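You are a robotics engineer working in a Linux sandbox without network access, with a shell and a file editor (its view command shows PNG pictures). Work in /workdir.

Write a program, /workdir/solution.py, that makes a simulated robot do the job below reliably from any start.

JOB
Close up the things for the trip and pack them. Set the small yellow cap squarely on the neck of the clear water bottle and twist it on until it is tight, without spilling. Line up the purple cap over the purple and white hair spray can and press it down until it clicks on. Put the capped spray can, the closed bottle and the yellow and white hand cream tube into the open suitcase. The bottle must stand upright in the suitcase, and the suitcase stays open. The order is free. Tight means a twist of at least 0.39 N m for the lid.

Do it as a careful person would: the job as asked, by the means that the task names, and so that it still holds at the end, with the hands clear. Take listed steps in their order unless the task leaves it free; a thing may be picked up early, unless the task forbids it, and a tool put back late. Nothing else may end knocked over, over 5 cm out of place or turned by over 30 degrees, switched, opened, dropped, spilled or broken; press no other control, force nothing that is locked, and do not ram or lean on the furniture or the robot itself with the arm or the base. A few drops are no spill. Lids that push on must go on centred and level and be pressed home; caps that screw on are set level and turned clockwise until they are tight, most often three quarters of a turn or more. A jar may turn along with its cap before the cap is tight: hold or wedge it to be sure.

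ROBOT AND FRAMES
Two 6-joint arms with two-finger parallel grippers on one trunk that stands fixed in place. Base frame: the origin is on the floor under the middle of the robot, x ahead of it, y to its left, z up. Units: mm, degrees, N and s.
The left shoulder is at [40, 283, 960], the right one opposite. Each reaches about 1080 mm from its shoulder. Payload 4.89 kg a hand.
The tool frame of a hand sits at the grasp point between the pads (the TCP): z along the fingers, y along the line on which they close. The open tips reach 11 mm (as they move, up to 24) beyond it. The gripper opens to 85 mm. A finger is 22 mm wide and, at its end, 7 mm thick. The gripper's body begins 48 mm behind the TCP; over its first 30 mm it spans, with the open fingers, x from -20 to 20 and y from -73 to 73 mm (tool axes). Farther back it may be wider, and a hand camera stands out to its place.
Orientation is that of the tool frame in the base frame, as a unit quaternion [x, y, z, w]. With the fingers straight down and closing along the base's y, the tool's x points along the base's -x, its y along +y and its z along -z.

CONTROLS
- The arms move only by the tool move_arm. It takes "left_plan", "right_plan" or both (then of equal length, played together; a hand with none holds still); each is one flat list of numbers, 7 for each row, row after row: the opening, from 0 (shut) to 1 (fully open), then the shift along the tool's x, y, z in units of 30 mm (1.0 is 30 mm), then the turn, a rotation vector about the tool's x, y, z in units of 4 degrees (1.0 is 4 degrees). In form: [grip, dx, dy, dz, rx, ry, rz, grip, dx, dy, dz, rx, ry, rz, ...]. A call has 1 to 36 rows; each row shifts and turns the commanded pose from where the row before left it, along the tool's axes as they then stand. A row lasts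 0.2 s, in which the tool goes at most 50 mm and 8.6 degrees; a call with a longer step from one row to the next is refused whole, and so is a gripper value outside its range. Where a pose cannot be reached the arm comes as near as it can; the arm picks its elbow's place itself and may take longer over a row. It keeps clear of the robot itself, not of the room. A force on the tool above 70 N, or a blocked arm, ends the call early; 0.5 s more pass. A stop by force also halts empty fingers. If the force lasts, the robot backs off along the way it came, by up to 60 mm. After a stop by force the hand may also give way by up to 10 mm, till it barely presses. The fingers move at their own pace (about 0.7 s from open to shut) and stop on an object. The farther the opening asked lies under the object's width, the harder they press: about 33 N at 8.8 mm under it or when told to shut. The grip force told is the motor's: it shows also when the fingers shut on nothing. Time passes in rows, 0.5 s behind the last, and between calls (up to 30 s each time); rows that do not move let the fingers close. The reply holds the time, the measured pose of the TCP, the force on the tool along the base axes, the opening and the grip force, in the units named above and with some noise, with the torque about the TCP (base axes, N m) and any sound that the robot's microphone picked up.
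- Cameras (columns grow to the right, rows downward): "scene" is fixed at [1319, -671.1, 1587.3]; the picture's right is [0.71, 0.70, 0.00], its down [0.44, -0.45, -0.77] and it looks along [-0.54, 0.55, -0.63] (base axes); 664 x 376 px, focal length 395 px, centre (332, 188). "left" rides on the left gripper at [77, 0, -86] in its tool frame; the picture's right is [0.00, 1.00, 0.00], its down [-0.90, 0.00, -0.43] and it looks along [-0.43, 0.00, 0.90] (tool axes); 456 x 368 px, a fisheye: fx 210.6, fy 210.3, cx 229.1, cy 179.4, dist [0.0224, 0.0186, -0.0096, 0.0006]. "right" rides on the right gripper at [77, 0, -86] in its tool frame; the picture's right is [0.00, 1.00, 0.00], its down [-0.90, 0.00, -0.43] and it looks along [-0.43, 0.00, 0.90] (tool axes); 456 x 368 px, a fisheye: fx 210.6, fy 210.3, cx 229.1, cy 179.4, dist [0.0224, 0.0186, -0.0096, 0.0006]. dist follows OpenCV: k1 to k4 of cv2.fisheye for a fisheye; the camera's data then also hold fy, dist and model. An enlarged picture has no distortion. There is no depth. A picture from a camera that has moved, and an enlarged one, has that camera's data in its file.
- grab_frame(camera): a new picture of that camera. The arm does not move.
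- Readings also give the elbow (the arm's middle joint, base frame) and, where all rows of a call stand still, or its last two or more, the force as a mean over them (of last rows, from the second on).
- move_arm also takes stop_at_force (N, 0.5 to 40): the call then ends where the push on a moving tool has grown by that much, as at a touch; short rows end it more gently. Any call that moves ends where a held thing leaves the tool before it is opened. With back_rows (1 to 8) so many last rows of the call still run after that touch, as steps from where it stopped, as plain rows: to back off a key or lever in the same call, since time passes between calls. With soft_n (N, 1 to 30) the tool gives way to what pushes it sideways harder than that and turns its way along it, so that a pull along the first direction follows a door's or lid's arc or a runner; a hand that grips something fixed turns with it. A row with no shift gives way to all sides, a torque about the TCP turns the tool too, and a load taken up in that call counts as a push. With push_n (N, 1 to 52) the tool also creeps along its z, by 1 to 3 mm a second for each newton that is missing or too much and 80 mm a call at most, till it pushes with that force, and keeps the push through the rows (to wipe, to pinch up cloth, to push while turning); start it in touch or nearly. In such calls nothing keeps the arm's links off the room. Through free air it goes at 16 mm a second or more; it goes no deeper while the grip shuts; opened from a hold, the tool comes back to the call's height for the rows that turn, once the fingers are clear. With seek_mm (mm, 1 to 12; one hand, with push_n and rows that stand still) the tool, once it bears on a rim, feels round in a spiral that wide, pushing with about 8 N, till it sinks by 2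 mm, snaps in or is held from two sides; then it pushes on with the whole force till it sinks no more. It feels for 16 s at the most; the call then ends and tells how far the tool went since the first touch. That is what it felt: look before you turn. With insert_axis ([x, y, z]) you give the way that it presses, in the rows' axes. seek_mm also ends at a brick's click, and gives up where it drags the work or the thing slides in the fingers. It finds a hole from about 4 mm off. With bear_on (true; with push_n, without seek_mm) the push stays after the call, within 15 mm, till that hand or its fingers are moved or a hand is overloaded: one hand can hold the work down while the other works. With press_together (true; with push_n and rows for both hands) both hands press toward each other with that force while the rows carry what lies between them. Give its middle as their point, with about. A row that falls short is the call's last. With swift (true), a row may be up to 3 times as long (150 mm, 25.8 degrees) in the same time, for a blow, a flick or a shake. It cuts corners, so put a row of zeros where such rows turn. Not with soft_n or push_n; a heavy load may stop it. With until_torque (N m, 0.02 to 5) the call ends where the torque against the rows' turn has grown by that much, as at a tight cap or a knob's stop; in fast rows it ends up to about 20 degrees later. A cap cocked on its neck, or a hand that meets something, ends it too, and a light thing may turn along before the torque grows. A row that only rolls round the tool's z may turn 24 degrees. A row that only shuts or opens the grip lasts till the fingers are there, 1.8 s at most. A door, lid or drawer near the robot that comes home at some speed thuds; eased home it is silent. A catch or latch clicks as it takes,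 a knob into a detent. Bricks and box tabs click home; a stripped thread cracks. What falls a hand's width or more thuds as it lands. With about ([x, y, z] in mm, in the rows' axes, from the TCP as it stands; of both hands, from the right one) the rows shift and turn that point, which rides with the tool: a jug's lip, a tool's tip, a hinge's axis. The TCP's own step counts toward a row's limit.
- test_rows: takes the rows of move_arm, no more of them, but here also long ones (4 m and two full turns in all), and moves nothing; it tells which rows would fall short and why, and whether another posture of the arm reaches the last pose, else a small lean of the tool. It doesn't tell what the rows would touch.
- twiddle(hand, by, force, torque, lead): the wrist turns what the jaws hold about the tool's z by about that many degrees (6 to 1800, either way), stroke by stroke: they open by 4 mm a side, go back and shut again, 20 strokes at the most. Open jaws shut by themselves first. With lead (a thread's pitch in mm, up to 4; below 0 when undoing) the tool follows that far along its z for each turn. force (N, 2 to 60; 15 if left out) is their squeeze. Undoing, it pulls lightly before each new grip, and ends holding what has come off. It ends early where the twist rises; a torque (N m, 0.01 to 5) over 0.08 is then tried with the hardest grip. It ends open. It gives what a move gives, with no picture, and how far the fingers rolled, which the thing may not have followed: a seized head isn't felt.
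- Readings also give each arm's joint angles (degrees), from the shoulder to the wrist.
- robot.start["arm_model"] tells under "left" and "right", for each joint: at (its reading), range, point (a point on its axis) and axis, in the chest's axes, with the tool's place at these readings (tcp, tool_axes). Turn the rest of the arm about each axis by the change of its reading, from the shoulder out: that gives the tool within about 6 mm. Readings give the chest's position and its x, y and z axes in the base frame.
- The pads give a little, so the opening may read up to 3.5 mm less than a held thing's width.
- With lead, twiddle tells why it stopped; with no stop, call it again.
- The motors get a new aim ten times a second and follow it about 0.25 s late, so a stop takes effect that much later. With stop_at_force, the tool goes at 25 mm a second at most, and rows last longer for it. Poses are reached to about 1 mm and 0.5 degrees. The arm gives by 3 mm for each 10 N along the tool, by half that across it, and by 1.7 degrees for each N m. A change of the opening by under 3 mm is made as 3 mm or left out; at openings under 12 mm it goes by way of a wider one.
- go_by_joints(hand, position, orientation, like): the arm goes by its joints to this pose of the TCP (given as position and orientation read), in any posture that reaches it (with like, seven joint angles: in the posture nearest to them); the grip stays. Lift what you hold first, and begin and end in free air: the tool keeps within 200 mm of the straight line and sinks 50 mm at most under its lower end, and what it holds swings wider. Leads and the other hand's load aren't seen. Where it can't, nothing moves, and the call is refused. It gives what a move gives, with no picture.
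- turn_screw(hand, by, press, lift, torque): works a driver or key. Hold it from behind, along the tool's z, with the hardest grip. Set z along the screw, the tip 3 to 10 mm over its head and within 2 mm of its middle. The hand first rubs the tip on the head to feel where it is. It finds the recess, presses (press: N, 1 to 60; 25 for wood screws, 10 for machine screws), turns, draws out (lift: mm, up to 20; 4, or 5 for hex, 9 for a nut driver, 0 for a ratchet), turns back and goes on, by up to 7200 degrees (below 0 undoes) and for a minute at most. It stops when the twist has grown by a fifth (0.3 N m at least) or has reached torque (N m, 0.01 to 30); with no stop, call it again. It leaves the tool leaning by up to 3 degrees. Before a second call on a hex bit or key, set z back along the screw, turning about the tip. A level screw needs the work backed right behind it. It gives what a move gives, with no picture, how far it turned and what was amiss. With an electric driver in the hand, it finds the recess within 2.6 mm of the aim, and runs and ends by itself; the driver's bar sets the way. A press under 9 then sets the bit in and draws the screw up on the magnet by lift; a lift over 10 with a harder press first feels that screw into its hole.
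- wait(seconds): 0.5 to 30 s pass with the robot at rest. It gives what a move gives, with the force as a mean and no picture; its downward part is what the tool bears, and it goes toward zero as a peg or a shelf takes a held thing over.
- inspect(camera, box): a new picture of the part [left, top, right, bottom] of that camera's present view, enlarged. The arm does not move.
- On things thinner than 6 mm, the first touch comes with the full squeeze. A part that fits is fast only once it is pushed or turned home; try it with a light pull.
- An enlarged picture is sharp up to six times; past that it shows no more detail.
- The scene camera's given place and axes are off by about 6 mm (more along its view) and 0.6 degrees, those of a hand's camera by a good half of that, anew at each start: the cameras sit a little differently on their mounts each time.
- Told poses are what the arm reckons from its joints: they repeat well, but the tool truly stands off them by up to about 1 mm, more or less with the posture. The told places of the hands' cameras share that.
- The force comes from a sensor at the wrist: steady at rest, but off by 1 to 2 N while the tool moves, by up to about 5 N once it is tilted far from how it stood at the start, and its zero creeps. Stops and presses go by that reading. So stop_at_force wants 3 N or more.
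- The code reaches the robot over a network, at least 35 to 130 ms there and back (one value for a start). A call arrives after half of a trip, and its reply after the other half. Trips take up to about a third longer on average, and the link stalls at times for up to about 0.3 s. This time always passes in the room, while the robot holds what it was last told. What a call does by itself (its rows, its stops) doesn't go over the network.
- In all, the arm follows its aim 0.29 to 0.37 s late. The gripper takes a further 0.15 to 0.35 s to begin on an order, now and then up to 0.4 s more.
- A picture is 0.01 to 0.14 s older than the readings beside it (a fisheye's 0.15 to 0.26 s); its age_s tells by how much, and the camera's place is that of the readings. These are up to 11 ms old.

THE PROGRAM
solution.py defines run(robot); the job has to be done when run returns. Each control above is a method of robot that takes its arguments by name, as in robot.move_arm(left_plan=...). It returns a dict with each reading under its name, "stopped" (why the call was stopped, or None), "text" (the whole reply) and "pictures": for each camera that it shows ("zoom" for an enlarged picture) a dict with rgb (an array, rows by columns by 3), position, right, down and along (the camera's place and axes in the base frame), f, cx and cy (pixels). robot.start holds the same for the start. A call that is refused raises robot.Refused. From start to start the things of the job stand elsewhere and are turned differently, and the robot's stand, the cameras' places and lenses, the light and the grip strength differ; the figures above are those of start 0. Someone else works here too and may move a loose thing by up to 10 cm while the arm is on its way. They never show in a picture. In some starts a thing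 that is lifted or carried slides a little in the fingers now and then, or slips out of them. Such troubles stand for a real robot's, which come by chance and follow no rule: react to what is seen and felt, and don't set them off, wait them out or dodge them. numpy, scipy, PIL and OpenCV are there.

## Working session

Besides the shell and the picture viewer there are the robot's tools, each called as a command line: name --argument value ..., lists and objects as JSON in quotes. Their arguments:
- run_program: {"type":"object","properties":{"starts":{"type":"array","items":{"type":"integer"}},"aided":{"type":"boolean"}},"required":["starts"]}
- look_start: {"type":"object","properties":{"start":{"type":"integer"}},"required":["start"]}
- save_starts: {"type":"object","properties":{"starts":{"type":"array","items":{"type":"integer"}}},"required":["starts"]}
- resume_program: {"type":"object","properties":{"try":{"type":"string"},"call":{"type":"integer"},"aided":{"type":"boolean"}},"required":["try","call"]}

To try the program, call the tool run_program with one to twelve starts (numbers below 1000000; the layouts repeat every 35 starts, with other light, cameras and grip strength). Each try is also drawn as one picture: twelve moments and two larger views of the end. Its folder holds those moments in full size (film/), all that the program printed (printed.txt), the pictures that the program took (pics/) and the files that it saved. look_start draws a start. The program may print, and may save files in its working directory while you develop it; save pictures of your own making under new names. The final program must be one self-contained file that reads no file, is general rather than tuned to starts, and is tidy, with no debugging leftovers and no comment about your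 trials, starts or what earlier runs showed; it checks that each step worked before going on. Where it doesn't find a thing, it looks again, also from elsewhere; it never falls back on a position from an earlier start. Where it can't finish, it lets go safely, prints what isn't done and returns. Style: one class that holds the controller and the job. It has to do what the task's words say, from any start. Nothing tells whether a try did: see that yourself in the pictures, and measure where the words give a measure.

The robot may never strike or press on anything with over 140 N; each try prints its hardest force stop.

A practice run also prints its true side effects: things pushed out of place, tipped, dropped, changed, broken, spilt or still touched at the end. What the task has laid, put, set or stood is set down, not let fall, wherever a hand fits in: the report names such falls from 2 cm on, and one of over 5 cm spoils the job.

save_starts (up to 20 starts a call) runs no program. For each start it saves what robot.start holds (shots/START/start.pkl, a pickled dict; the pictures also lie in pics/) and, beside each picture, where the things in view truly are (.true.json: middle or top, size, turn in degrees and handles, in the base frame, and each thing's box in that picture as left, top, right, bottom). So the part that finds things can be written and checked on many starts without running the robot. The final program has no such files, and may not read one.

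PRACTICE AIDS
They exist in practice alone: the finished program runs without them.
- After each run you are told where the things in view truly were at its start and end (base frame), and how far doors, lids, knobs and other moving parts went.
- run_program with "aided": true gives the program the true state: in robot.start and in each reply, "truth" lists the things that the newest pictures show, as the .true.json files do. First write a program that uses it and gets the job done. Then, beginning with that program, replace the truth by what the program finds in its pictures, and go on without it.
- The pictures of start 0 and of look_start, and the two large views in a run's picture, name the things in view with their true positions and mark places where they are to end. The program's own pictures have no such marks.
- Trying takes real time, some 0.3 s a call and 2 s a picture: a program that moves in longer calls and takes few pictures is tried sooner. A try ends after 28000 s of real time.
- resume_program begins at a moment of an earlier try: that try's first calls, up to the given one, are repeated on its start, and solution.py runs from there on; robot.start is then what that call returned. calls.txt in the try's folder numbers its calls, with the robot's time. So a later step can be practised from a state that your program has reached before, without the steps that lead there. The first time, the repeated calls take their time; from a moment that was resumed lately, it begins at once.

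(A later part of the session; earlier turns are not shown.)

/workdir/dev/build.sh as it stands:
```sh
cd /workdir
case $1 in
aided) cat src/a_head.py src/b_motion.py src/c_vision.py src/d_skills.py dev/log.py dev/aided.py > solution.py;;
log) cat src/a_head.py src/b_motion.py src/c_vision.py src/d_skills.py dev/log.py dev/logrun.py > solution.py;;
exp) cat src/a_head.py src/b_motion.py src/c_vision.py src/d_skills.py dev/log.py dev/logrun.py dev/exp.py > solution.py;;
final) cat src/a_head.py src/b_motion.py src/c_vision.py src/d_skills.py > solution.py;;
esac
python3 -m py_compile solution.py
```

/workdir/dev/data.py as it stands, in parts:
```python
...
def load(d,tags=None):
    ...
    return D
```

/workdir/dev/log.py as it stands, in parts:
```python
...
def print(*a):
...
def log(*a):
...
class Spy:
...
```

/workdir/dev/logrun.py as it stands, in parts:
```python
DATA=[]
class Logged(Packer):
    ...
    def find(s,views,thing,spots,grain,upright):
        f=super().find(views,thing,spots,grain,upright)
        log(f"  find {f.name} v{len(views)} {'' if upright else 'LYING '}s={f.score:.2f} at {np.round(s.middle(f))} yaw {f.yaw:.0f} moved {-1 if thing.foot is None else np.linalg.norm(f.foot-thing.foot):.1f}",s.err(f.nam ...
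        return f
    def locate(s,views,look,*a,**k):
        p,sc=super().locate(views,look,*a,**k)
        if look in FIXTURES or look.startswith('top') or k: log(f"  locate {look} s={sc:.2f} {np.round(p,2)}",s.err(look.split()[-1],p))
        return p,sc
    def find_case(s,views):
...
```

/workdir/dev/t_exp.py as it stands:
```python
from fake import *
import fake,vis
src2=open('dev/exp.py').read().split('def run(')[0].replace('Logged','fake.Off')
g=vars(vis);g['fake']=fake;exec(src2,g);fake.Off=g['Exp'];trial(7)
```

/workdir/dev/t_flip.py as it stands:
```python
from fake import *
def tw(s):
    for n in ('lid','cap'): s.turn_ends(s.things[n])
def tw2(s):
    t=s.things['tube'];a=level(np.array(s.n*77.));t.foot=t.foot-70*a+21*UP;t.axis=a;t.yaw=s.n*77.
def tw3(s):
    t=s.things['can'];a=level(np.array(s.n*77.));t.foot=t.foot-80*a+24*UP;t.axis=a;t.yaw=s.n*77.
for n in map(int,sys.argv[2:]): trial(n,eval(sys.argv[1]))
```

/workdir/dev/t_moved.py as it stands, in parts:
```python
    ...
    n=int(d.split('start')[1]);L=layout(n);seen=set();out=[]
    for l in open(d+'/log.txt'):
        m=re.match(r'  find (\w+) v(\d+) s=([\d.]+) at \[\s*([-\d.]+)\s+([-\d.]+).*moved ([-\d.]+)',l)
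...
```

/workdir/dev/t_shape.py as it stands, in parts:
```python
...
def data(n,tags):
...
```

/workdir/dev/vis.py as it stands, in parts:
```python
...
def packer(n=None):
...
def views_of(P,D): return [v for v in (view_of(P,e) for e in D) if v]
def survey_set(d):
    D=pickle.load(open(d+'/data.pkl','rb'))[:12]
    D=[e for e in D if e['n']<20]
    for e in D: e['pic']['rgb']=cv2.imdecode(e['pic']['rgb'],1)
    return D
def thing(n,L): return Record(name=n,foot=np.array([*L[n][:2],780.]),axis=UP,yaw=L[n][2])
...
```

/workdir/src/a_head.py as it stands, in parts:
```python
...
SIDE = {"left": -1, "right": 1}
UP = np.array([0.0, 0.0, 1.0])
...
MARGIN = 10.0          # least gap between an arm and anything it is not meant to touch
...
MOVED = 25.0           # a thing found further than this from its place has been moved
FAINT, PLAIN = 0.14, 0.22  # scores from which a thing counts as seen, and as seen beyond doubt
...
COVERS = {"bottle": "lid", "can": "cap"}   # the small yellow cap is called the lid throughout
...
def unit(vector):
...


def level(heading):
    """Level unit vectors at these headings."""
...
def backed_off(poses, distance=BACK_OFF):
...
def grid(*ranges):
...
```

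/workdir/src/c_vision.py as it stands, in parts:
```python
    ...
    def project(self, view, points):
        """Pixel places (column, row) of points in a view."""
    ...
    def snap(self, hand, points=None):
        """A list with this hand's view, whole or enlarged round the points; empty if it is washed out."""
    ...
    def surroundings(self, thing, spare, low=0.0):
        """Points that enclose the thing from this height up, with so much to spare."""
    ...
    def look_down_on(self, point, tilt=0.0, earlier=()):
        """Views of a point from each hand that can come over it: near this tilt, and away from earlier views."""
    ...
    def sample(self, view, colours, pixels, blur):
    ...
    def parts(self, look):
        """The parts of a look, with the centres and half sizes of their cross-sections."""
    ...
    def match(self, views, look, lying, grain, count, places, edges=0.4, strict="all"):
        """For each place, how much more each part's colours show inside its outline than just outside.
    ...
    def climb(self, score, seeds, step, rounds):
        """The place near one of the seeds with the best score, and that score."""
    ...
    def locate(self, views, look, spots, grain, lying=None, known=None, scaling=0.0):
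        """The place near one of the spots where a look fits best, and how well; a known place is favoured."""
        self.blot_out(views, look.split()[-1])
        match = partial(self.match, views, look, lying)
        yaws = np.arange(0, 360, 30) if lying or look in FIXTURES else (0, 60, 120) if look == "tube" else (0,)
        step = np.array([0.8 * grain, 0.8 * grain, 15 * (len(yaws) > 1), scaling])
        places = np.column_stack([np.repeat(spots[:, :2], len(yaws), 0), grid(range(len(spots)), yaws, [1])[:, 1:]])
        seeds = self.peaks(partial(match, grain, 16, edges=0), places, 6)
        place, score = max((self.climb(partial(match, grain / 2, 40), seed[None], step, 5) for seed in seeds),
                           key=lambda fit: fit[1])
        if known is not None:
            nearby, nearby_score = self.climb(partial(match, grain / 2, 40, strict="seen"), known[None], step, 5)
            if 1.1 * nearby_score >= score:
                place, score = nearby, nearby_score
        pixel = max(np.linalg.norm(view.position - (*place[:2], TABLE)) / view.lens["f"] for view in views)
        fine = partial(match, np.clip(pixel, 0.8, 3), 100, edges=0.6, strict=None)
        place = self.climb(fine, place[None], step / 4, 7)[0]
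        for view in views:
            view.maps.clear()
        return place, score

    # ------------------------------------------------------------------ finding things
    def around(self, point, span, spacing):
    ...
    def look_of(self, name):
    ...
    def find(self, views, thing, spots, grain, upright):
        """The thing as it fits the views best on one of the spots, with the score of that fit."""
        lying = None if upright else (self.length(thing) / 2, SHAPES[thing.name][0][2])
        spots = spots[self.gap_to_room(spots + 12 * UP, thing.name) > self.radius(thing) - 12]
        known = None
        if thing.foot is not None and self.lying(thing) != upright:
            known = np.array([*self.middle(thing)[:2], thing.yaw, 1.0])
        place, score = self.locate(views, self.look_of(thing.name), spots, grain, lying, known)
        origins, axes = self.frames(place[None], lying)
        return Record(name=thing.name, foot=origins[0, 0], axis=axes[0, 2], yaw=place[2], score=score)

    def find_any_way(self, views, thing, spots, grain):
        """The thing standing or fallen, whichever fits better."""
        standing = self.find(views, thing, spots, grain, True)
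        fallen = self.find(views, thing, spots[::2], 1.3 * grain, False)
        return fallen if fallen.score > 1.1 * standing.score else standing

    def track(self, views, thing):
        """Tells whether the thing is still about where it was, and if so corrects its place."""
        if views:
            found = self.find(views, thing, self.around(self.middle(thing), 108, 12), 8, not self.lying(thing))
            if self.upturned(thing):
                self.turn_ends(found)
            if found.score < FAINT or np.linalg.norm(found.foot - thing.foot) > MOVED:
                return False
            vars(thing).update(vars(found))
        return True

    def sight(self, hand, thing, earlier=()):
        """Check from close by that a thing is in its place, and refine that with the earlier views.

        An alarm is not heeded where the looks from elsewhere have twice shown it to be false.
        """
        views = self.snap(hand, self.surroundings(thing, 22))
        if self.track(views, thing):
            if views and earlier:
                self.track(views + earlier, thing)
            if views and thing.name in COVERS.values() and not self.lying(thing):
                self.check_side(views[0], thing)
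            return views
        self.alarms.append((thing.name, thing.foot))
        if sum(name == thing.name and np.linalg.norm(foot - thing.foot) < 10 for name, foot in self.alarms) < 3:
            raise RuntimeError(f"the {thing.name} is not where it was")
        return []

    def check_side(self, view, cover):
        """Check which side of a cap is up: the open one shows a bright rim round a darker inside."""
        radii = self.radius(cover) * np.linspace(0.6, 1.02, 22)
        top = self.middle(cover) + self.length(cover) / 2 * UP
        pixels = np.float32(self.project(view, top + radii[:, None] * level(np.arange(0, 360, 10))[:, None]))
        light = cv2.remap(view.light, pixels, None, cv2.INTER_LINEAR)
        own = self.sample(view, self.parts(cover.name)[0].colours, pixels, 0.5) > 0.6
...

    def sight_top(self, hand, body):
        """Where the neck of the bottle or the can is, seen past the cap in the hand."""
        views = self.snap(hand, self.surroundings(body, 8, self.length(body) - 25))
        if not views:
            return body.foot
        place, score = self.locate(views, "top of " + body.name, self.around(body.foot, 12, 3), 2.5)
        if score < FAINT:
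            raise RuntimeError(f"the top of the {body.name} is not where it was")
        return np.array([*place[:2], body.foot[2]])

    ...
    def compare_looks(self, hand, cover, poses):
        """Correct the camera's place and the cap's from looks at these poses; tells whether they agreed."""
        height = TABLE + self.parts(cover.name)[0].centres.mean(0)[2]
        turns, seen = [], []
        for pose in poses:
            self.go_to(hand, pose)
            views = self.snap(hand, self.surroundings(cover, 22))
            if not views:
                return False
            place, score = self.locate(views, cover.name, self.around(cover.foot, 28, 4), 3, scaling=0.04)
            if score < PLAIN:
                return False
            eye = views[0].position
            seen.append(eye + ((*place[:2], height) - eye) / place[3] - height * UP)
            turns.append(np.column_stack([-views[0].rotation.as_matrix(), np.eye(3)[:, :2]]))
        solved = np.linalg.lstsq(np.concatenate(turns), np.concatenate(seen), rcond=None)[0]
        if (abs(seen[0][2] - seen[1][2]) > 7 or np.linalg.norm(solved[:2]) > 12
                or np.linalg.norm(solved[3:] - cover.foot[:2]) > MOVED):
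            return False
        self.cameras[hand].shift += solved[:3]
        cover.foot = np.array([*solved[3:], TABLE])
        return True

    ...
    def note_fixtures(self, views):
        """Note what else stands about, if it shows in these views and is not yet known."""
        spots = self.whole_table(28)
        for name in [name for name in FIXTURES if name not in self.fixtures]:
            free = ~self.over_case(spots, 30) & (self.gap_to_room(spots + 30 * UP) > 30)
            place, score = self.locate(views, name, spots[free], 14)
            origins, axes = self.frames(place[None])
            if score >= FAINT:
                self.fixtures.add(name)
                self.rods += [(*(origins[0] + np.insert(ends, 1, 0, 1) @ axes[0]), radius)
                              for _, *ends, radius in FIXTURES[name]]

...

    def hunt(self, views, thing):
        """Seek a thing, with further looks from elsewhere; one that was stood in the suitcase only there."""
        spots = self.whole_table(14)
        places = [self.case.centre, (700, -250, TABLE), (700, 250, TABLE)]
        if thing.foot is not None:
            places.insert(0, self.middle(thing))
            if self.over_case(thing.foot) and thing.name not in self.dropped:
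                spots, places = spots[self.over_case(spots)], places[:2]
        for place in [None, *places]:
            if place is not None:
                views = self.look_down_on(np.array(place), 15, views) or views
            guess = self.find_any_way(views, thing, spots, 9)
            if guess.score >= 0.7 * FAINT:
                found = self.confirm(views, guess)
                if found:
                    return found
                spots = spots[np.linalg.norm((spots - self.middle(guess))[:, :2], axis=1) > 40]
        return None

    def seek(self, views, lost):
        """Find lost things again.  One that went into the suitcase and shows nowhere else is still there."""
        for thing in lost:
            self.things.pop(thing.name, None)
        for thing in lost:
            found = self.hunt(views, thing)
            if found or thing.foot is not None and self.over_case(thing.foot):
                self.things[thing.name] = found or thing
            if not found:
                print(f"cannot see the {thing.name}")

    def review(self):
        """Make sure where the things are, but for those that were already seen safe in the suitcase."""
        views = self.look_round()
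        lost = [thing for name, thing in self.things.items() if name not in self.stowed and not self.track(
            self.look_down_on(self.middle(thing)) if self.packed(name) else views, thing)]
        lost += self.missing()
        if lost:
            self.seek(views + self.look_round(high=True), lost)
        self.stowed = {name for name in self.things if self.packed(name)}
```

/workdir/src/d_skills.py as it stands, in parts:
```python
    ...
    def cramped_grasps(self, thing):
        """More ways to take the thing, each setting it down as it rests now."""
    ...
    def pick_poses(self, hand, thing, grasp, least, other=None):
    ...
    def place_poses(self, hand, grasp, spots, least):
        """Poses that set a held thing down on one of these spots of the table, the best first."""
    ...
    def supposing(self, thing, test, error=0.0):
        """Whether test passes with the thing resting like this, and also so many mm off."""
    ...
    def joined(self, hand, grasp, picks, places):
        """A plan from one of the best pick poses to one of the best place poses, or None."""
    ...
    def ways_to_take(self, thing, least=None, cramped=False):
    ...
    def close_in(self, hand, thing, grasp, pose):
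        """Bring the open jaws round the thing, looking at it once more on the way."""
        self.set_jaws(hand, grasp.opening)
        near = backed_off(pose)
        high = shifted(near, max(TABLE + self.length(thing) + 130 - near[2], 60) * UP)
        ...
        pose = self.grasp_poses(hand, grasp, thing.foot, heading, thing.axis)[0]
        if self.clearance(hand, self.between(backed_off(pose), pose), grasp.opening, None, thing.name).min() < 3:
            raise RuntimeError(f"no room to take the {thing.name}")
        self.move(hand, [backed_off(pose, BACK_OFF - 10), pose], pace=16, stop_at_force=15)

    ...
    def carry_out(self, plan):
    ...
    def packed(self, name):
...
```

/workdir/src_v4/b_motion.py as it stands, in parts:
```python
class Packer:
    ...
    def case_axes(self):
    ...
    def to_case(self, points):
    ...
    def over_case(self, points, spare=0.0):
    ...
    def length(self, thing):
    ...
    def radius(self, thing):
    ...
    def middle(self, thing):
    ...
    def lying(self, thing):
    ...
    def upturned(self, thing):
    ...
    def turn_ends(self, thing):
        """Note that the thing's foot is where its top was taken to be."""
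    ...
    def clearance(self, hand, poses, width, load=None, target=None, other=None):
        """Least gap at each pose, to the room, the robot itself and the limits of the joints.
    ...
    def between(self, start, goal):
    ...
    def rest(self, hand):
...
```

```bash
cd /workdir && grep -n "def views_of" -A12 dev/vis.py; cat > dev/t_side.py <<'EOF'
# standing against lying for caps, on logged views
from vis import *
import re,glob
def sets(d):
    D={e['n']:e for e in pickle.load(open(d+'/data.pkl','rb'))};pics=[];last=None
    for l in open(d+'/log.txt'):
        m=re.match(r'    #(\d+) (inspect|grab)',l)
        if m and int(m[1]) in D:pics.append(int(m[1]))
        m=re.match(r'  find (lid|cap) v(\d+) (LYING )?s=([\d.]+) at \[\s*([-\d.]+)\s+([-\d.]+)',l)
        if m and int(m[2]) in(1,4) and float(m[4])>.25 and pics[-1]!=last:
            last=pics[-1];yield m[1],bool(m[3]),np.array([float(m[5]),float(m[6]),780]),[D[n] for n in pics[-int(m[2]):]]
for d in sys.argv[1:]:
    out=[];k=0
    for name,ly,xy,E in sets('runs/'+d):
        if len(E)==1 and not ly:
            k+=1
            if k%3:continue
        P=packer(int(d.split('start')[1]) if 0 else None);P.case=E[0]['case'];P.things=E[-1]['things'];P.covered=E[0]['covered']
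        for e in E:
            if e['pic']['rgb'].ndim<3:e['pic']['rgb']=cv2.imdecode(e['pic']['rgb'],1)
        V=views_of(P,E);t=Record(name=name,foot=None)
        a=P.find(V,t,P.around(xy,32,8),6,True);b=P.find(V,t,P.around(xy,32,8),6,False)
        out.append(f"{name}{len(E)}{'L' if ly else ''}#{E[-1]['n']} {b.score/a.score:.2f}/{b.fit/a.fit:.2f}")
    print(d[:3],d[9:],*out,sep='  ',flush=True)
EOF
python3 - <<'EOF'
import sys;sys.path.insert(0,'dev');from sub import *
sub(C,'''        """The place near one of the spots where a look fits best, and how well; a known place is favoured."""''',
'''        """The place near one of the spots where a look fits best; a known place is favoured.

        Its score tells how plainly the thing shows there, its fit how exactly the outline agrees.
        """''')
sub(C,"""        place = self.climb(fine, place[None], step / 4, 7)[0]
        for view in views:
            view.maps.clear()
        return place, score
""","""        place, fit = self.climb(fine, place[None], step / 4, 7)
        for view in views:
            view.maps.clear()
        return place, score, fit
""")
sub(C,"""        place, score = self.locate(views, self.look_of(thing.name), spots, grain, lying, known)""","""        place, score, fit = self.locate(views, self.look_of(thing.name), spots, grain, lying, known)""")
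sub(C,"yaw=place[2], score=score)","yaw=place[2], score=score, fit=fit)")
sub(C,"""place, score = self.locate(views, "top of""","""place, score, _ = self.locate(views, "top of""")
sub(C,"""place, score = self.locate(views, cover.name""","""place, score, _ = self.locate(views, cover.name""")
sub(C,"""place, score = self.locate(views, name, spots""","""place, score, _ = self.locate(views, name, spots""")
sub('dev/logrun.py',"p,sc=super().locate(views,look,*a,**k)","p,sc,ft=super().locate(views,look,*a,**k)")
sub('dev/logrun.py',"return p,sc","return p,sc,ft")
sub('dev/logrun.py',"s={f.score:.2f} at","s={f.score:.2f} fit={f.fit:.2f} at")
EOF
(python3 dev/t_side.py 025_start1 028_start243 028_start251 028_start250 > /tmp/a.txt 2>&1 &); python3 dev/t_side.py 032_start22 032_start16 032_start7 027_start249; sleep 20; cat /tmp/a.txt
```

```text
30:def views_of(P,D): return [v for v in (view_of(P,e) for e in D) if v]
31-def survey_set(d):
32-    D=pickle.load(open(d+'/data.pkl','rb'))[:12]
33-    D=[e for e in D if e['n']<20]
34-    for e in D: e['pic']['rgb']=cv2.imdecode(e['pic']['rgb'],1)
35-    return D
36-def thing(n,L): return Record(name=n,foot=np.array([*L[n][:2],780.]),axis=UP,yaw=L[n][2])
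37-def all_runs():
38-    return sorted(d for d in glob.glob('runs/0*_start*') if int(d[5:8])>=15 and os.path.exists(d+'/data.pkl'))
39-import os
40-def overlay(P,v,look,place,lying=None,size=300):
41-    im=v.lens['rgb'][...,::-1].copy();im=(im*(0.6+0.4*v.clear[...,None])).astype(np.uint8)
42-    o,a=P.frames(place[None],lying)
032  22  cap4#86 0.79/0.79  cap1#161 0.72/0.49  lid4#227 1.12/1.04  cap1#233 0.77/0.54  lid1L#290 0.67/0.40  lid1L#292 0.72/0.44  lid1L#309 0.74/0.53  lid1L#322 0.75/0.59  lid1L#333 0.76/0.60  lid1L#344 0.66/0.57  lid1L#355 0.75/0.60  lid1L#366 0.66/0.56  lid4#417 1.01/1.00
032  16  cap4#86 0.94/0.96  cap1#119 0.75/0.48  lid1#234 0.71/0.49  lid4#303 1.00/1.00  lid1#309 0.80/0.53
032  7  cap4#85 0.82/0.80  cap1#213 0.70/0.45  cap1#256 0.68/0.44
027  249  cap1#94 0.75/0.55  lid1#160 0.88/0.56  lid1#234 0.71/0.46
025  1  lid1L#103 1.05/1.25  lid1L#105 1.21/1.57  cap1#139 0.73/0.47  cap1L#158 1.13/1.44  cap1L#160 1.21/1.66  cap1#213 0.91/0.74  cap1L#230 1.15/1.39  cap1L#232 1.22/1.53  lid1#308 0.97/0.78  lid1L#327 1.07/1.35  lid1L#329 1.56/2.29  lid1#349 0.76/0.46
028  243  cap1#76 0.73/0.52  lid1#154 0.78/0.51  lid4#201 1.02/1.01  lid1#218 0.83/0.71  lid1L#235 1.32/1.73  lid1L#237 1.22/1.78
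028  251  cap4#99 0.80/0.81  lid1#122 0.67/0.41
028  250  lid4#129 0.94/0.98  cap1#250 0.71/0.44
```

```bash
cd /workdir && python3 - <<'EOF'
import sys;sys.path.insert(0,'dev');from sub import *
between(C,"    def find_any_way(","    def sight_top(",'''    def find_any_way(self, views, thing, spots, grain):
        """The thing standing or fallen, whichever fits better.  A cap looks much alike both ways."""
        standing = self.find(views, thing, spots, grain, True)
        fallen = self.find(views, thing, spots[::2], 1.3 * grain, False)
        doubtful = thing.name in COVERS.values() and fallen.fit < 1.15 * standing.fit
        return fallen if fallen.score > 1.1 * standing.score and not doubtful else standing

    def track(self, views, thing, slack=0.0):
        """Tells whether the thing is still about where it was, and if so corrects errors over slack mm."""
        if views:
            found = self.find(views, thing, self.around(self.middle(thing), 108, 12), 8, not self.lying(thing))
            if self.upturned(thing):
                self.turn_ends(found)
            if found.score < FAINT or np.linalg.norm(found.foot - thing.foot) > MOVED:
                return False
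            if np.linalg.norm(self.middle(found) - self.middle(thing)) >= slack:
                vars(thing).update(vars(found))
        return True

    def sight(self, hand, thing, earlier=()):
        """Check from close by that a thing is in its place, and refine that with the earlier views.

        An alarm is not heeded where the looks from elsewhere have twice shown it to be false.
        """
        views = self.snap(hand, self.surroundings(thing, 22))
        if self.track(views, thing):
            if views and thing.name in COVERS.values():
                self.check_rest(views, thing)
            if views and earlier:
                self.track(views + earlier, thing)
            return views
        self.alarms.append((thing.name, thing.foot))
        if sum(name == thing.name and np.linalg.norm(foot - thing.foot) < 10 for name, foot in self.alarms) < 3:
            raise RuntimeError(f"the {thing.name} is not where it was")
        return []

    def check_rest(self, views, cover):
        """Check whether a cap stands or lies on its side, and which end is up."""
        other = self.find(views, cover, self.around(self.middle(cover), 24, 6), 6, self.lying(cover))
        if other.fit > 1.15 * cover.fit:
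            vars(cover).update(vars(other))
            raise RuntimeError(f"the {cover.name} does not rest as it seemed to")
        from_above = unit(views[0].position - self.middle(cover))[2] > 0.77
        if from_above and not self.lying(cover) and self.hollow(views[0], cover) != self.upturned(cover):
            self.turn_ends(cover)
            raise RuntimeError(f"the {cover.name} lies the other way up")

    def hollow(self, view, cover):
        """Whether a cap has its open end up: that shows a bright rim round a darker inside."""
        radii = self.radius(cover) * np.linspace(0.6, 1.02, 22)
        top = self.middle(cover) + self.length(cover) / 2 * UP
        pixels = np.float32(self.project(view, top + radii[:, None] * level(np.arange(0, 360, 10))[:, None]))
        light = cv2.remap(view.light, pixels, None, cv2.INTER_LINEAR)
        own = self.sample(view, self.parts(cover.name)[0].colours, pixels, 0.5) > 0.6
        return np.median((light * own)[:, 11:].max(1) / light[:, :14].min(1)) > 1.4

''')
sub(C,"""            self.look_down_on(self.middle(thing)) if self.packed(name) else views, thing)]""",
"""            self.look_down_on(self.middle(thing)) if self.packed(name) else views, thing, slack=10)]""")
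sub(D,"""        if self.clearance(hand, self.between(backed_off(pose), pose), grasp.opening, None, thing.name).min() < 3:
""","""        way = np.r_[self.between(near, backed_off(pose)), self.between(backed_off(pose), pose)]
        if self.clearance(hand, way, grasp.opening, None, thing.name).min() < 3:
""")
EOF
cat > dev/t_sight2.py <<'EOF'
# replay the close looks at caps through sight()
exec(open('dev/t_side.py').read().split("for d in sys.argv")[0])
import copy
for d in sys.argv[1:]:
    out=[]
    for name,ly,xy,E in sets('runs/'+d):
        if len(E)>1:continue
        e=E[0];P=packer();P.case=e['case'];P.things=copy.deepcopy(e['things']);P.covered=e['covered']
        e['pic']['rgb']=cv2.imdecode(e['pic']['rgb'],1);V=views_of(P,E);P.snap=lambda *a:V
        try:P.sight(e['hand'],P.things[name]);out.append('L' if ly else '.')
        except RuntimeError as x:out.append(f"[#{e['n']}{'L' if ly else ''} {str(x)[4:20]}]")
    print(d,''.join(out),flush=True)
EOF
(python3 dev/t_sight2.py 025_start1 $(cd runs; ls -d 028*) > /tmp/a.txt 2>&1 &); python3 dev/t_sight2.py $(cd runs; ls -d 032* 027* 024*); sleep 10; cat /tmp/a.txt
```

```text
024_start224 ....
024_start225 ....[#150 lid lies the oth][#152 lid lies the oth][#190 lid lies the oth][#192 lid lies the oth][#231 lid lies the oth][#233 lid lies the oth][#272 lid lies the oth][#274 lid lies the oth]
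024_start226 ....
024_start227 ......
024_start228 ......
024_start229 ......
024_start230 ....
024_start231 .......
024_start232 ....
024_start233 ......
024_start234 ....
024_start235 ......
027_start240 ......
027_start241 ....
027_start249 ..........
027_start284 ..........
032_start16 [#61 cap is not where]........
032_start22 ......[#290L lid does not res][#292L lid does not res][#309L lid does not res][#322L lid does not res][#333L lid does not res][#344L lid does not res][#355L lid does not res][#366L lid does not res]..
032_start250 ..[#105 cap is not where]......[#279 lid is not where]..
032_start26 ........
032_start7 ......
025_start1 ..LL[#139 cap lies the oth][#141 cap lies the oth]LL..LL....LL..
028_start242 ....
028_start243 ......[#205 lid lies the oth]..LL..
028_start244 ....
028_start245 ....
028_start246 ......
028_start247 ......
028_start248 ....
028_start250 ....
028_start251 ....
028_start252 ....
028_start253 ....
028_start254 ......
```

```bash
cd /workdir; (timeout 300 python3 dev/fake.py 1 2 4 > /tmp/a.txt 2>&1 &); timeout 300 python3 dev/t_flip.py tw 7 | cut -c1-330; timeout 300 python3 dev/t_flip.py tw2 7 16| cut -c1-330; cat /tmp/a.txt | cut -c1-250; bash dev/build.sh log; rm -rf src_v4; cp -r src src_v4
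```

```text
7 cpu11 sim286 tube:r104/40 h97>32@1033,-183 | cap:r17/135 h156>24@696,21 | cap:l26/-55 h-148>72@679,33 | CAPl | can:r143/50 h24>-0@951,-233 | lid:r-2/-135 h24>-132@669,-292 | lid:l15/45 h56>-24@666,-280 | SCREW320 | bottle:r208/50 h12>-4@1006,-339
7 cpu5 sim187 tube:r38/50 h179>76@993,-133 | CAPl | can:r108/55 h12>62@1022,-220 | SCREW320 | bottle:r208/50 h12>-4@1006,-339
16 cpu4 sim183 tube:r38/50 h160>84@956,-155 | CAPl | can:r108/55 h36>56@996,-247 | SCREW320 | bottle:r208/50 h12>0@1044,-399
1 cpu5 sim197 tube:l104/50 h-50>-26@964,-94 | CAPl | can:r108/55 h36>70@998,-248 | lid:r12/25 h72>24@697,-315 | SCREW320 | bottle:r208/50 h12>-0@1043,-399
2 cpu6 sim205 tube:r104/50 h21>52@1035,-206 | CAPl | can:r143/50 h24>12@951,-269 | lid:l12/25 h-12>-36@670,-252 | SCREW320 | bottle:r208/50 h0>0@1043,-349
```

run_program --starts '[251,255,256,257,258,259,260,261,262,263]'

```text
start 251: the program ran to its end; ended at 428 s after 199 calls; force stops 0; side effects: none; picture: runs/033_start251/film.png
truly, at the start (base frame, mm): water bottle middle [777.0, -208.0, 886.0], turned -79.0 degrees; hair spray can middle [686.0, 102.0, 857.0], turned -114.0 degrees; weekend case top [1050.0, -250.0, 786.0], turned 0.0 degrees; hand cream tube middle [630.0, 421.0, 850.0], turned -170.0 degrees; lid middle [690.0, -280.0, 786.0], turned 0.0 degrees; hair spray button middle [686.0, 102.0, 931.0], slid to -0.0 (shut 0.0, open 3.0); right hasp middle [844.0, -410.0, 873.0], turned to 100.0 degrees (shut 0.0, open 100.0); left hasp middle [844.0, -90.0, 873.0], turned to 100.0 degrees (shut 0.0, open 100.0); lid middle [710.0, -20.0, 801.0], turned 0.0 degrees; wash bag middle [750.0, -530.0, 822.0]
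truly, at the end (base frame, mm): water bottle middle [1014.0, -397.0, 892.0], turned -104.0 degrees; hair spray can middle [1034.0, -287.0, 863.0], turned -95.0 degrees; weekend case top [1050.0, -250.0, 786.0], turned 0.0 degrees; hand cream tube middle [1026.0, -197.0, 856.0], turned 154.0 degrees
truly, parts that move: hair spray button slides from 0 (shut) to 3 (open) mm: -0 at the start, -0 to -0 on the way, -0 at the end; right hasp turns from 0 (shut) to 100 (open) degrees: 100 at the start, 100 to 100 on the way, 100 at the end; left hasp turns from 0 (shut) to 100 (open) degrees: 100 at the start, 100 to 100 on the way, 100 at the end; right table drawer slides from 0 (shut) to 340 (open) mm: -0 at the start, -0 to -0 on the way, -0 at the end; middle table drawer slides from 0 (shut) to 340 (open) mm: 0 at the start, 0 to 0 on the way, 0 at the end; case lid turns from 0 (shut) to 102 (open) degrees: 102 at the start, 102 to 102 on the way, 102 at the end; iron heat dial turns from 0 (shut) to 270 (open) degrees: 0 at the start, 0 to 0 on the way, 0 at the end; water mister trigger turns from 0 (shut) to 20 (open) degrees: -0 at the start, -0 to -0 on the way, -0 at the end
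next: pack the tube
next: put the cap on the can
next: pack the can
next: move the bottle to a better place
next: screw the lid on the bottle
the lid is tight with a twist of 0.57 N m
next: pack the bottle
the job is done

start 255: the program ran to its end; ended at 460 s after 222 calls; force stops 0; side effects: none; picture: runs/033_start255/film.png
truly, at the start (base frame, mm): water bottle middle [700.0, -160.0, 886.0], turned 157.0 degrees; hair spray can middle [793.0, 238.0, 857.0], turned -28.0 degrees; weekend case top [1050.0, -250.0, 786.0], turned 0.0 degrees; hand cream tube middle [855.0, 144.0, 850.0], turned 79.0 degrees; hair spray button middle [793.0, 238.0, 931.0], slid to -0.0 (shut 0.0, open 3.0); lid middle [710.0, -20.0, 801.0], turned 0.0 degrees
truly, at the end (base frame, mm): water bottle middle [1019.0, -396.0, 892.0], turned 156.0 degrees; hair spray can middle [1055.0, -201.0, 863.0], turned 0.0 degrees; weekend case top [1050.0, -250.0, 786.0], turned 0.0 degrees; hand cream tube middle [963.0, -133.0, 856.0], turned 100.0 degrees
truly, parts that move: hair spray button slides from 0 (shut) to 3 (open) mm: -0 at the start, -0 to -0 on the way, -0 at the end; left hasp turns from 0 (shut) to 100 (open) degrees: 100 at the start, 100 to 100 on the way, 100 at the end; right hasp turns from 0 (shut) to 100 (open) degrees: 100 at the start, 100 to 100 on the way, 100 at the end; iron heat dial turns from 0 (shut) to 270 (open) degrees: 0 at the start, 0 to 0 on the way, 0 at the end; case lid turns from 0 (shut) to 102 (open) degrees: 102 at the start, 102 to 102 on the way, 102 at the end; right table drawer slides from 0 (shut) to 340 (open) mm: -0 at the start, -0 to -0 on the way, -0 at the end; water mister trigger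 turns from 0 (shut) to 20 (open) degrees: -0 at the start, -0 to -0 on the way, -0 at the end; desk fan vanes turns from 0 (shut) to 180 (open) degrees: 0 at the start, 0 to 0 on the way, 0 at the end
next: pack the tube
next: put the cap on the can
could not put the cap on the can: the left arm stopped: stopped in row 5 (left hand): the held thing left the tool; the commanded pose is now the measured one
next: screw the lid on the bottle
the lid is tight with a twist of 0.57 N m
next: pack the bottle
next: put the cap on the can
next: pack the can
the job is done

start 256: the program ran to its end; ended at 384 s after 179 calls; force stops 0; side effects: none; picture: runs/033_start256/film.png
truly, at the start (base frame, mm): water bottle middle [717.0, -368.0, 886.0], turned -30.0 degrees; hair spray can middle [854.0, 124.0, 857.0], turned 108.0 degrees; weekend case top [1000.0, -250.0, 786.0], turned 0.0 degrees; hand cream tube middle [771.0, 235.0, 850.0], turned -1.0 degrees; lid middle [640.0, -280.0, 786.0], turned 0.0 degrees; right hasp middle [794.0, -410.0, 873.0], turned to 100.0 degrees (shut 0.0, open 100.0); wash bag middle [700.0, -530.0, 822.0]
truly, at the end (base frame, mm): water bottle middle [1049.0, -401.0, 892.0], turned -19.0 degrees; hair spray can middle [1011.0, -241.0, 863.0], turned 148.0 degrees; weekend case top [1000.0, -250.0, 786.0], turned 0.0 degrees; hand cream tube middle [916.0, -96.0, 856.0], turned -68.0 degrees; wash bag middle [700.0, -530.0, 822.0]; right hasp middle [794.0, -410.0, 873.0], turned to 100.0 degrees (shut 0.0, open 100.0)
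truly, parts that move: right hasp turns from 0 (shut) to 100 (open) degrees: 100 at the start, 100 to 100 on the way, 100 at the end; left hasp turns from 0 (shut) to 100 (open) degrees: 100 at the start, 100 to 100 on the way, 100 at the end; hair spray button slides from 0 (shut) to 3 (open) mm: -0 at the start, -0 to -0 on the way, -0 at the end; iron heat dial turns from 0 (shut) to 270 (open) degrees: 0 at the start, 0 to 0 on the way, 0 at the end; case lid turns from 0 (shut) to 102 (open) degrees: 102 at the start, 102 to 102 on the way, 102 at the end; right table drawer slides from 0 (shut) to 340 (open) mm: -0 at the start, -0 to -0 on the way, -0 at the end; water mister trigger turns from 0 (shut) to 20 (open) degrees: -0 at the start, -0 to -0 on the way, -0 at the end; desk fan vanes turns from 0 (shut) to 180 (open) degrees: 0 at the start, 0 to 0 on the way, 0 at the end
next: pack the tube
next: put the cap on the can
next: pack the can
next: screw the lid on the bottle
the lid is tight with a twist of 0.58 N m
next: pack the bottle
the job is done

start 257: the program ran to its end; ended at 424 s after 198 calls; force stops 0; side effects: none; picture: runs/033_start257/film.png
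truly, at the start (base frame, mm): water bottle middle [719.0, -260.0, 886.0], turned -90.0 degrees; hair spray can middle [763.0, 331.0, 857.0], turned -178.0 degrees; weekend case top [1000.0, -200.0, 786.0], turned 0.0 degrees; hand cream tube middle [693.0, 249.0, 850.0], turned -4.0 degrees; hair spray button middle [763.0, 331.0, 931.0], slid to -0.0 (shut 0.0, open 3.0); lid middle [640.0, -230.0, 786.0], turned 0.0 degrees; left hasp middle [794.0, -40.0, 873.0], turned to 100.0 degrees (shut 0.0, open 100.0); right hasp middle [794.0, -360.0, 873.0], turned to 100.0 degrees (shut 0.0, open 100.0); lid middle [660.0, 30.0, 801.0], turned 0.0 degrees
truly, at the end (base frame, mm): water bottle middle [957.0, -349.0, 892.0], turned -94.0 degrees; hair spray can middle [1007.0, -244.0, 863.0], turned -162.0 degrees; weekend case top [1000.0, -200.0, 786.0], turned 0.0 degrees; hand cream tube middle [981.0, -148.0, 856.0], turned -22.0 degrees; wash bag middle [700.0, -480.0, 822.0]; right hasp middle [794.0, -360.0, 873.0], turned to 100.0 degrees (shut 0.0, open 100.0)
truly, parts that move: hair spray button slides from 0 (shut) to 3 (open) mm: -0 at the start, -0 to -0 on the way, -0 at the end; left hasp turns from 0 (shut) to 100 (open) degrees: 100 at the start, 100 to 100 on the way, 100 at the end; right hasp turns from 0 (shut) to 100 (open) degrees: 100 at the start, 100 to 100 on the way, 100 at the end; right table drawer slides from 0 (shut) to 340 (open) mm: -0 at the start, -0 to -0 on the way, -0 at the end; iron heat dial turns from 0 (shut) to 270 (open) degrees: 0 at the start, 0 to 0 on the way, 0 at the end; middle table drawer slides from 0 (shut) to 340 (open) mm: 0 at the start, 0 to 0 on the way, 0 at the end; case lid turns from 0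 (shut) to 102 (open) degrees: 102 at the start, 102 to 102 on the way, 102 at the end; water mister trigger turns from 0 (shut) to 20 (open) degrees: -0 at the start, -0 to -0 on the way, -0 at the end
next: pack the tube
next: put the cap on the can
next: pack the can
next: move the lid to a better place
next: screw the lid on the bottle
the lid is tight with a twist of 0.57 N m
next: pack the bottle
the job is done

start 258: the program ran to its end; ended at 402 s after 184 calls; force stops 0; side effects: none; picture: runs/033_start258/film.png
truly, at the start (base frame, mm): water bottle middle [660.0, -198.0, 886.0], turned 82.0 degrees; hair spray can middle [818.0, 207.0, 857.0], turned -67.0 degrees; weekend case top [1050.0, -250.0, 786.0], turned 0.0 degrees; hand cream tube middle [820.0, 55.0, 850.0], turned -1.0 degrees; hair spray button middle [818.0, 207.0, 931.0], slid to -0.0 (shut 0.0, open 3.0); lid middle [690.0, -280.0, 786.0], turned 0.0 degrees; lid middle [710.0, -20.0, 801.0], turned 0.0 degrees; left hasp middle [844.0, -90.0, 873.0], turned to 100.0 degrees (shut 0.0, open 100.0)
truly, at the end (base frame, mm): water bottle middle [973.0, -394.0, 892.0], turned 71.0 degrees; hair spray can middle [1018.0, -238.0, 863.0], turned -28.0 degrees; hand cream tube middle [963.0, -158.0, 856.0], turned -98.0 degrees
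truly, parts that move: hair spray button slides from 0 (shut) to 3 (open) mm: -0 at the start, -0 to -0 on the way, -0 at the end; left hasp turns from 0 (shut) to 100 (open) degrees: 100 at the start, 100 to 100 on the way, 100 at the end; right hasp turns from 0 (shut) to 100 (open) degrees: 100 at the start, 100 to 100 on the way, 100 at the end; iron heat dial turns from 0 (shut) to 270 (open) degrees: 0 at the start, 0 to 0 on the way, 0 at the end; case lid turns from 0 (shut) to 102 (open) degrees: 102 at the start, 102 to 102 on the way, 102 at the end; middle table drawer slides from 0 (shut) to 340 (open) mm: 0 at the start, 0 to 0 on the way, 0 at the end; right table drawer slides from 0 (shut) to 340 (open) mm: -0 at the start, -0 to -0 on the way, -0 at the end; water mister trigger turns from 0 (shut) to 20 (open) degrees: -0 at the start, -0 to -0 on the way, -0 at the end
next: pack the tube
next: put the cap on the can
next: pack the can
next: screw the lid on the bottle
the lid is tight with a twist of 0.56 N m
next: pack the bottle
the job is done

start 259: the program ran to its end; ended at 518 s after 239 calls; force stops 0; side effects: none; picture: runs/033_start259/film.png
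truly, at the start (base frame, mm): water bottle middle [773.0, -136.0, 886.0], turned 59.0 degrees; hair spray can middle [842.0, 148.0, 857.0], turned -35.0 degrees; weekend case top [1050.0, -200.0, 786.0], turned 0.0 degrees; hand cream tube middle [734.0, 447.0, 850.0], turned -37.0 degrees
truly, at the end (base frame, mm): water bottle middle [1051.0, -351.0, 892.0], turned 48.0 degrees; hair spray can middle [1004.0, -195.0, 863.0], turned 21.0 degrees; weekend case top [1050.0, -200.0, 786.0], turned 0.0 degrees; hand cream tube middle [961.0, -46.0, 856.0], turned 67.0 degrees
truly, parts that move: left hasp turns from 0 (shut) to 100 (open) degrees: 100 at the start, 100 to 100 on the way, 100 at the end; hair spray button slides from 0 (shut) to 3 (open) mm: -0 at the start, -0 to -0 on the way, -0 at the end; right hasp turns from 0 (shut) to 100 (open) degrees: 100 at the start, 100 to 100 on the way, 100 at the end; iron heat dial turns from 0 (shut) to 270 (open) degrees: 0 at the start, 0 to 0 on the way, 0 at the end; case lid turns from 0 (shut) to 102 (open) degrees: 102 at the start, 102 to 102 on the way, 102 at the end; right table drawer slides from 0 (shut) to 340 (open) mm: -0 at the start, -0 to -0 on the way, -0 at the end; water mister trigger turns from 0 (shut) to 20 (open) degrees: -0 at the start, -0 to -0 on the way, -0 at the end; desk fan vanes turns from 0 (shut) to 180 (open) degrees: 0 at the start, 0 to 0 on the way, 0 at the end
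next: pack the tube
could not pack the tube: the left arm stopped: stopped in row 8 (left hand): the held thing left the tool; the commanded pose is now the measured one
next: put the cap on the can
next: pack the can
next: pack the tube
next: move the bottle to a better place
next: screw the lid on the bottle
the lid is tight with a twist of 0.56 N m
next: pack the bottle
the job is done

start 260: the program ran to its end; ended at 395 s after 182 calls; force stops 0; side effects: none; picture: runs/033_start260/film.png
truly, at the start (base frame, mm): water bottle middle [651.0, -158.0, 886.0], turned -88.0 degrees; hair spray can middle [821.0, 131.0, 857.0], turned 118.0 degrees; weekend case top [1000.0, -250.0, 786.0], turned 0.0 degrees; hand cream tube middle [706.0, 282.0, 850.0], turned 44.0 degrees; hair spray button middle [821.0, 131.0, 931.0], slid to -0.0 (shut 0.0, open 3.0); lid middle [640.0, -280.0, 786.0], turned 0.0 degrees; right hasp middle [794.0, -410.0, 873.0], turned to 100.0 degrees (shut 0.0, open 100.0); left hasp middle [794.0, -90.0, 873.0], turned to 100.0 degrees (shut 0.0, open 100.0); wash bag middle [700.0, -530.0, 822.0]; lid middle [660.0, -20.0, 801.0], turned 0.0 degrees
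truly, at the end (base frame, mm): water bottle middle [919.0, -401.0, 892.0], turned -100.0 degrees; hair spray can middle [1005.0, -246.0, 863.0], turned 175.0 degrees; weekend case top [1000.0, -250.0, 786.0], turned 0.0 degrees; hand cream tube middle [910.0, -99.0, 856.0], turned 68.0 degrees; wash bag middle [700.0, -530.0, 822.0]; right hasp middle [794.0, -410.0, 873.0], turned to 100.0 degrees (shut 0.0, open 100.0)
truly, parts that move: hair spray button slides from 0 (shut) to 3 (open) mm: -0 at the start, -0 to -0 on the way, -0 at the end; right hasp turns from 0 (shut) to 100 (open) degrees: 100 at the start, 100 to 100 on the way, 100 at the end; left hasp turns from 0 (shut) to 100 (open) degrees: 100 at the start, 100 to 100 on the way, 100 at the end; right table drawer slides from 0 (shut) to 340 (open) mm: -0 at the start, -0 to -0 on the way, -0 at the end; middle table drawer slides from 0 (shut) to 340 (open) mm: 0 at the start, 0 to 0 on the way, 0 at the end; iron heat dial turns from 0 (shut) to 270 (open) degrees: 0 at the start, 0 to 0 on the way, 0 at the end; case lid turns from 0 (shut) to 102 (open) degrees: 102 at the start, 102 to 102 on the way, 102 at the end; water mister trigger turns from 0 (shut) to 20 (open) degrees: -0 at the start, -0 to -0 on the way, -0 at the end
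next: pack the tube
next: put the cap on the can
next: pack the can
next: screw the lid on the bottle
the lid is tight with a twist of 0.60 N m
next: pack the bottle
the job is done

start 261: the program ran to its end; ended at 663 s after 309 calls; force stops 0; side effects: none; picture: runs/033_start261/film.png
truly, at the start (base frame, mm): water bottle middle [706.0, -143.0, 886.0], turned 47.0 degrees; hair spray can middle [591.0, 79.0, 857.0], turned 42.0 degrees; weekend case top [1000.0, -250.0, 786.0], turned 0.0 degrees; hand cream tube middle [654.0, 325.0, 850.0], turned -30.0 degrees; hair spray button middle [591.0, 79.0, 931.0], slid to -0.0 (shut 0.0, open 3.0)
truly, at the end (base frame, mm): water bottle middle [999.0, -401.0, 892.0], turned 46.0 degrees; hair spray can middle [963.0, -247.0, 863.0], turned 104.0 degrees; weekend case top [1000.0, -250.0, 786.0], turned 0.0 degrees; hand cream tube middle [971.0, -95.0, 856.0], turned -32.0 degrees; wash bag middle [700.0, -530.0, 822.0]; right hasp middle [794.0, -410.0, 873.0], turned to 100.0 degrees (shut 0.0, open 100.0)
truly, parts that move: hair spray button slides from 0 (shut) to 3 (open) mm: -0 at the start, -0 to -0 on the way, -0 at the end; right hasp turns from 0 (shut) to 100 (open) degrees: 100 at the start, 100 to 100 on the way, 100 at the end; left hasp turns from 0 (shut) to 100 (open) degrees: 100 at the start, 100 to 100 on the way, 100 at the end; iron heat dial turns from 0 (shut) to 270 (open) degrees: 0 at the start, 0 to 0 on the way, 0 at the end; case lid turns from 0 (shut) to 102 (open) degrees: 102 at the start, 102 to 102 on the way, 102 at the end; right table drawer slides from 0 (shut) to 340 (open) mm: -0 at the start, -0 to -0 on the way, -0 at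 the end; water mister trigger turns from 0 (shut) to 20 (open) degrees: -0 at the start, -0 to -0 on the way, -0 at the end; desk fan vanes turns from 0 (shut) to 180 (open) degrees: 0 at the start, 0 to 0 on the way, 0 at the end
next: pack the tube
next: put the cap on the can
next: pack the can
could not pack the can: the right arm stopped: stopped in row 9 (right hand): the held thing left the tool; the commanded pose is now the measured one
next: move the can to a better place
could not move the can to a better place: the left arm stopped: stopped in row 7 (left hand): the held thing left the tool; the commanded pose is now the measured one
next: move the can to a better place
next: pack the can
next: move the bottle to a better place
next: screw the lid on the bottle
the lid is tight with a twist of 0.56 N m
next: pack the bottle
the job is done

start 262: the program ran to its end; ended at 542 s after 246 calls; force stops 0; side effects: none; picture: runs/033_start262/film.png
truly, at the start (base frame, mm): water bottle middle [635.0, -54.0, 886.0], turned 8.0 degrees; hair spray can middle [652.0, 154.0, 857.0], turned -86.0 degrees; weekend case top [1035.0, -261.0, 786.0], turned -3.0 degrees; hand cream tube middle [640.0, 299.0, 850.0], turned -19.0 degrees; hair spray button middle [652.0, 154.0, 931.0], slid to -0.0 (shut 0.0, open 3.0); lid middle [690.0, -280.0, 786.0], turned 0.0 degrees; lid middle [710.0, -20.0, 801.0], turned 0.0 degrees; left hasp middle [839.0, -89.0, 873.0], turned to 100.0 degrees (shut 0.0, open 100.0)
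truly, at the end (base frame, mm): water bottle middle [1024.0, -406.0, 892.0], turned -14.0 degrees; hair spray can middle [1006.0, -255.0, 863.0], turned -61.0 degrees; hand cream tube middle [954.0, -163.0, 856.0], turned -91.0 degrees
truly, parts that move: hair spray button slides from 0 (shut) to 3 (open) mm: -0 at the start, -0 to -0 on the way, -0 at the end; left hasp turns from 0 (shut) to 100 (open) degrees: 100 at the start, 100 to 100 on the way, 100 at the end; right hasp turns from 0 (shut) to 100 (open) degrees: 100 at the start, 100 to 100 on the way, 100 at the end; iron heat dial turns from 0 (shut) to 270 (open) degrees: 0 at the start, 0 to 0 on the way, 0 at the end; case lid turns from 0 (shut) to 102 (open) degrees: 102 at the start, 102 to 102 on the way, 102 at the end; right table drawer slides from 0 (shut) to 340 (open) mm: -0 at the start, -0 to -0 on the way, -0 at the end; water mister trigger turns from 0 (shut) to 20 (open) degrees: -0 at the start, -0 to -0 on the way, -0 at the end; desk fan vanes turns from 0 (shut) to 180 (open) degrees: 0 at the start, 0 to 0 on the way, 0 at the end
next: pack the tube
could not pack the tube: the right arm stopped: stopped in row 14 (right hand): the held thing left the tool; the commanded pose is now the measured one
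next: put the cap on the can
next: pack the can
next: screw the lid on the bottle
the lid is tight with a twist of 0.55 N m
next: pack the bottle
next: move the tube to a better place
next: pack the tube
the job is done

start 263: the program ran to its end; ended at 444 s after 204 calls; force stops 0; side effects: none; picture: runs/033_start263/film.png
truly, at the start (base frame, mm): water bottle middle [703.0, -317.0, 886.0], turned 156.0 degrees; hair spray can middle [758.0, 353.0, 857.0], turned -80.0 degrees; weekend case top [1024.0, -178.0, 786.0], turned 2.0 degrees; hand cream tube middle [815.0, 158.0, 850.0], turned 29.0 degrees; hair spray button middle [758.0, 353.0, 931.0], slid to -0.0 (shut 0.0, open 3.0); lid middle [710.0, 30.0, 801.0], turned 0.0 degrees
truly, at the end (base frame, mm): water bottle middle [1001.0, -331.0, 892.0], turned 155.0 degrees; hair spray can middle [997.0, -174.0, 863.0], turned -50.0 degrees; hand cream tube middle [943.0, -74.0, 856.0], turned 83.0 degrees
truly, parts that move: hair spray button slides from 0 (shut) to 3 (open) mm: -0 at the start, -0 to -0 on the way, -0 at the end; left hasp turns from 0 (shut) to 100 (open) degrees: 100 at the start, 100 to 100 on the way, 100 at the end; right hasp turns from 0 (shut) to 100 (open) degrees: 100 at the start, 100 to 100 on the way, 100 at the end; iron heat dial turns from 0 (shut) to 270 (open) degrees: 0 at the start, 0 to 0 on the way, 0 at the end; case lid turns from 0 (shut) to 102 (open) degrees: 102 at the start, 102 to 102 on the way, 102 at the end; middle table drawer slides from 0 (shut) to 340 (open) mm: 0 at the start, 0 to 0 on the way, 0 at the end; right table drawer slides from 0 (shut) to 340 (open) mm: -0 at the start, -0 to -0 on the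 way, -0 at the end; water mister trigger turns from 0 (shut) to 20 (open) degrees: -0 at the start, -0 to -0 on the way, -0 at the end
next: pack the tube
next: put the cap on the can
next: pack the can
next: move the lid to a better place
next: screw the lid on the bottle
the lid is tight with a twist of 0.57 N m
next: pack the bottle
the job is done
```

```bash
cd /workdir; cp dev/exp.py dev/exp_moved.py; python3 - <<'EOF'
import sys;sys.path.insert(0,'dev');from sub import *
sub(C,'''One that went into the suitcase and shows nowhere else is still there."""''','''One that was stood in the suitcase and shows nowhere is hidden there."""''')
sub(C,"""            if found or thing.foot is not None and self.over_case(thing.foot):
""","""            if found or self.stood_inside(thing):
""")
sub(C,"""            if self.over_case(thing.foot) and thing.name not in self.dropped:
                spots, places = spots[self.over_case(spots)], places[:2]
""","""        if self.stood_inside(thing):
            spots, places = spots[self.over_case(spots)], places[:2]
""")
sub(C,"""    def hunt(self, views, thing):""","""    def stood_inside(self, thing):
        return thing.foot is not None and self.over_case(thing.foot) and thing.name not in self.dropped

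    def hunt(self, views, thing):""")
EOF
cat > dev/exp.py <<'EOF'
# experiment: first put both caps where only a cramped grasp fits, then run the job
class Exp(Logged):
    def tuck(s,name):
        t=s.things[name]
        spots=s.case.centre+grid((-200.,-208,-216,-228,-240),np.arange(-240.,260,20),[0])@s.case_axes()
        spots=spots[s.random.permutation(len(spots))];G=s.cramped_grasps(t);W=[(h,g,s.pick_poses(h,t,g,10)) for g in G for h in SIDE]
        for spot in spots:
            th=Record(name=name,foot=spot,axis=UP,yaw=0.);s.margin=6
            ok=s.supposing(th,lambda x:not s.ways_to_take(x) and s.ways_to_take(x,8,True))
            for h,g,picks in W if ok else ():
                pl=s.place_poses(h,g,spot,6)
                p=len(picks) and len(pl) and s.joined(h,g,picks,pl)
                if p:
                    s.carry_out(p);s.rest(h);s.margin=MARGIN;print('EXP tucked',name,np.round(s.to_case(spot)),h,g.tilt);return
        s.margin=MARGIN;print('EXP cannot tuck',name)
    def survey(s):
        super().survey();s.tuck('cap');s.tuck('lid');s.review()
def run(robot):
    try: Exp(Spy(robot)).run()
    finally: pickle.dump(DATA,open('data.pkl','wb'))
EOF
sed -i 's/trial(7)/[trial(int(n)) for n in sys.argv[1:]]/' dev/t_exp.py; (timeout 500 python3 dev/t_exp.py 6 > /tmp/a.txt 2>&1 &);  timeout 500 python3 dev/t_exp.py 16 | cut -c1-600; sleep 20; cut -c1-600 /tmp/a.txt; bash dev/build.sh exp
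```

```text
16 cpu24 sim295 cap:l26/20.0 h-156>-36@789,-28 | lid:r15/20.0 h-0>-60@769,-386 | tube:r104/40 h68>60@970,-103 | bottle:r92/62 h12>24@644,-90 | bottle:l92/62 h-12>-12@616,-171 | !!could not plan the next step: found no way to go on | cap:l26/20.0 h-36>-72@759,-0 | CAPl | can:r108/55 h48>66@975,-253 | lid:r15/20.0 h-60>-24@727,-338 | SCREW320 | bottle:r208/50 h12>12@918,-400
6 cpu37 sim252 lid:r15/20.0 h-0>-60@807,-386 | tube:r104/40 h92>60@994,-179 | CAPl | can:r108/55 h36>68@1003,-263 | bottle:l92/62 h-36>-36@756,-225 | lid:r15/-20.0 h120>-156@783,-342 | SCREW320 | bottle:r208/50 h0>-4@1028,-399
```

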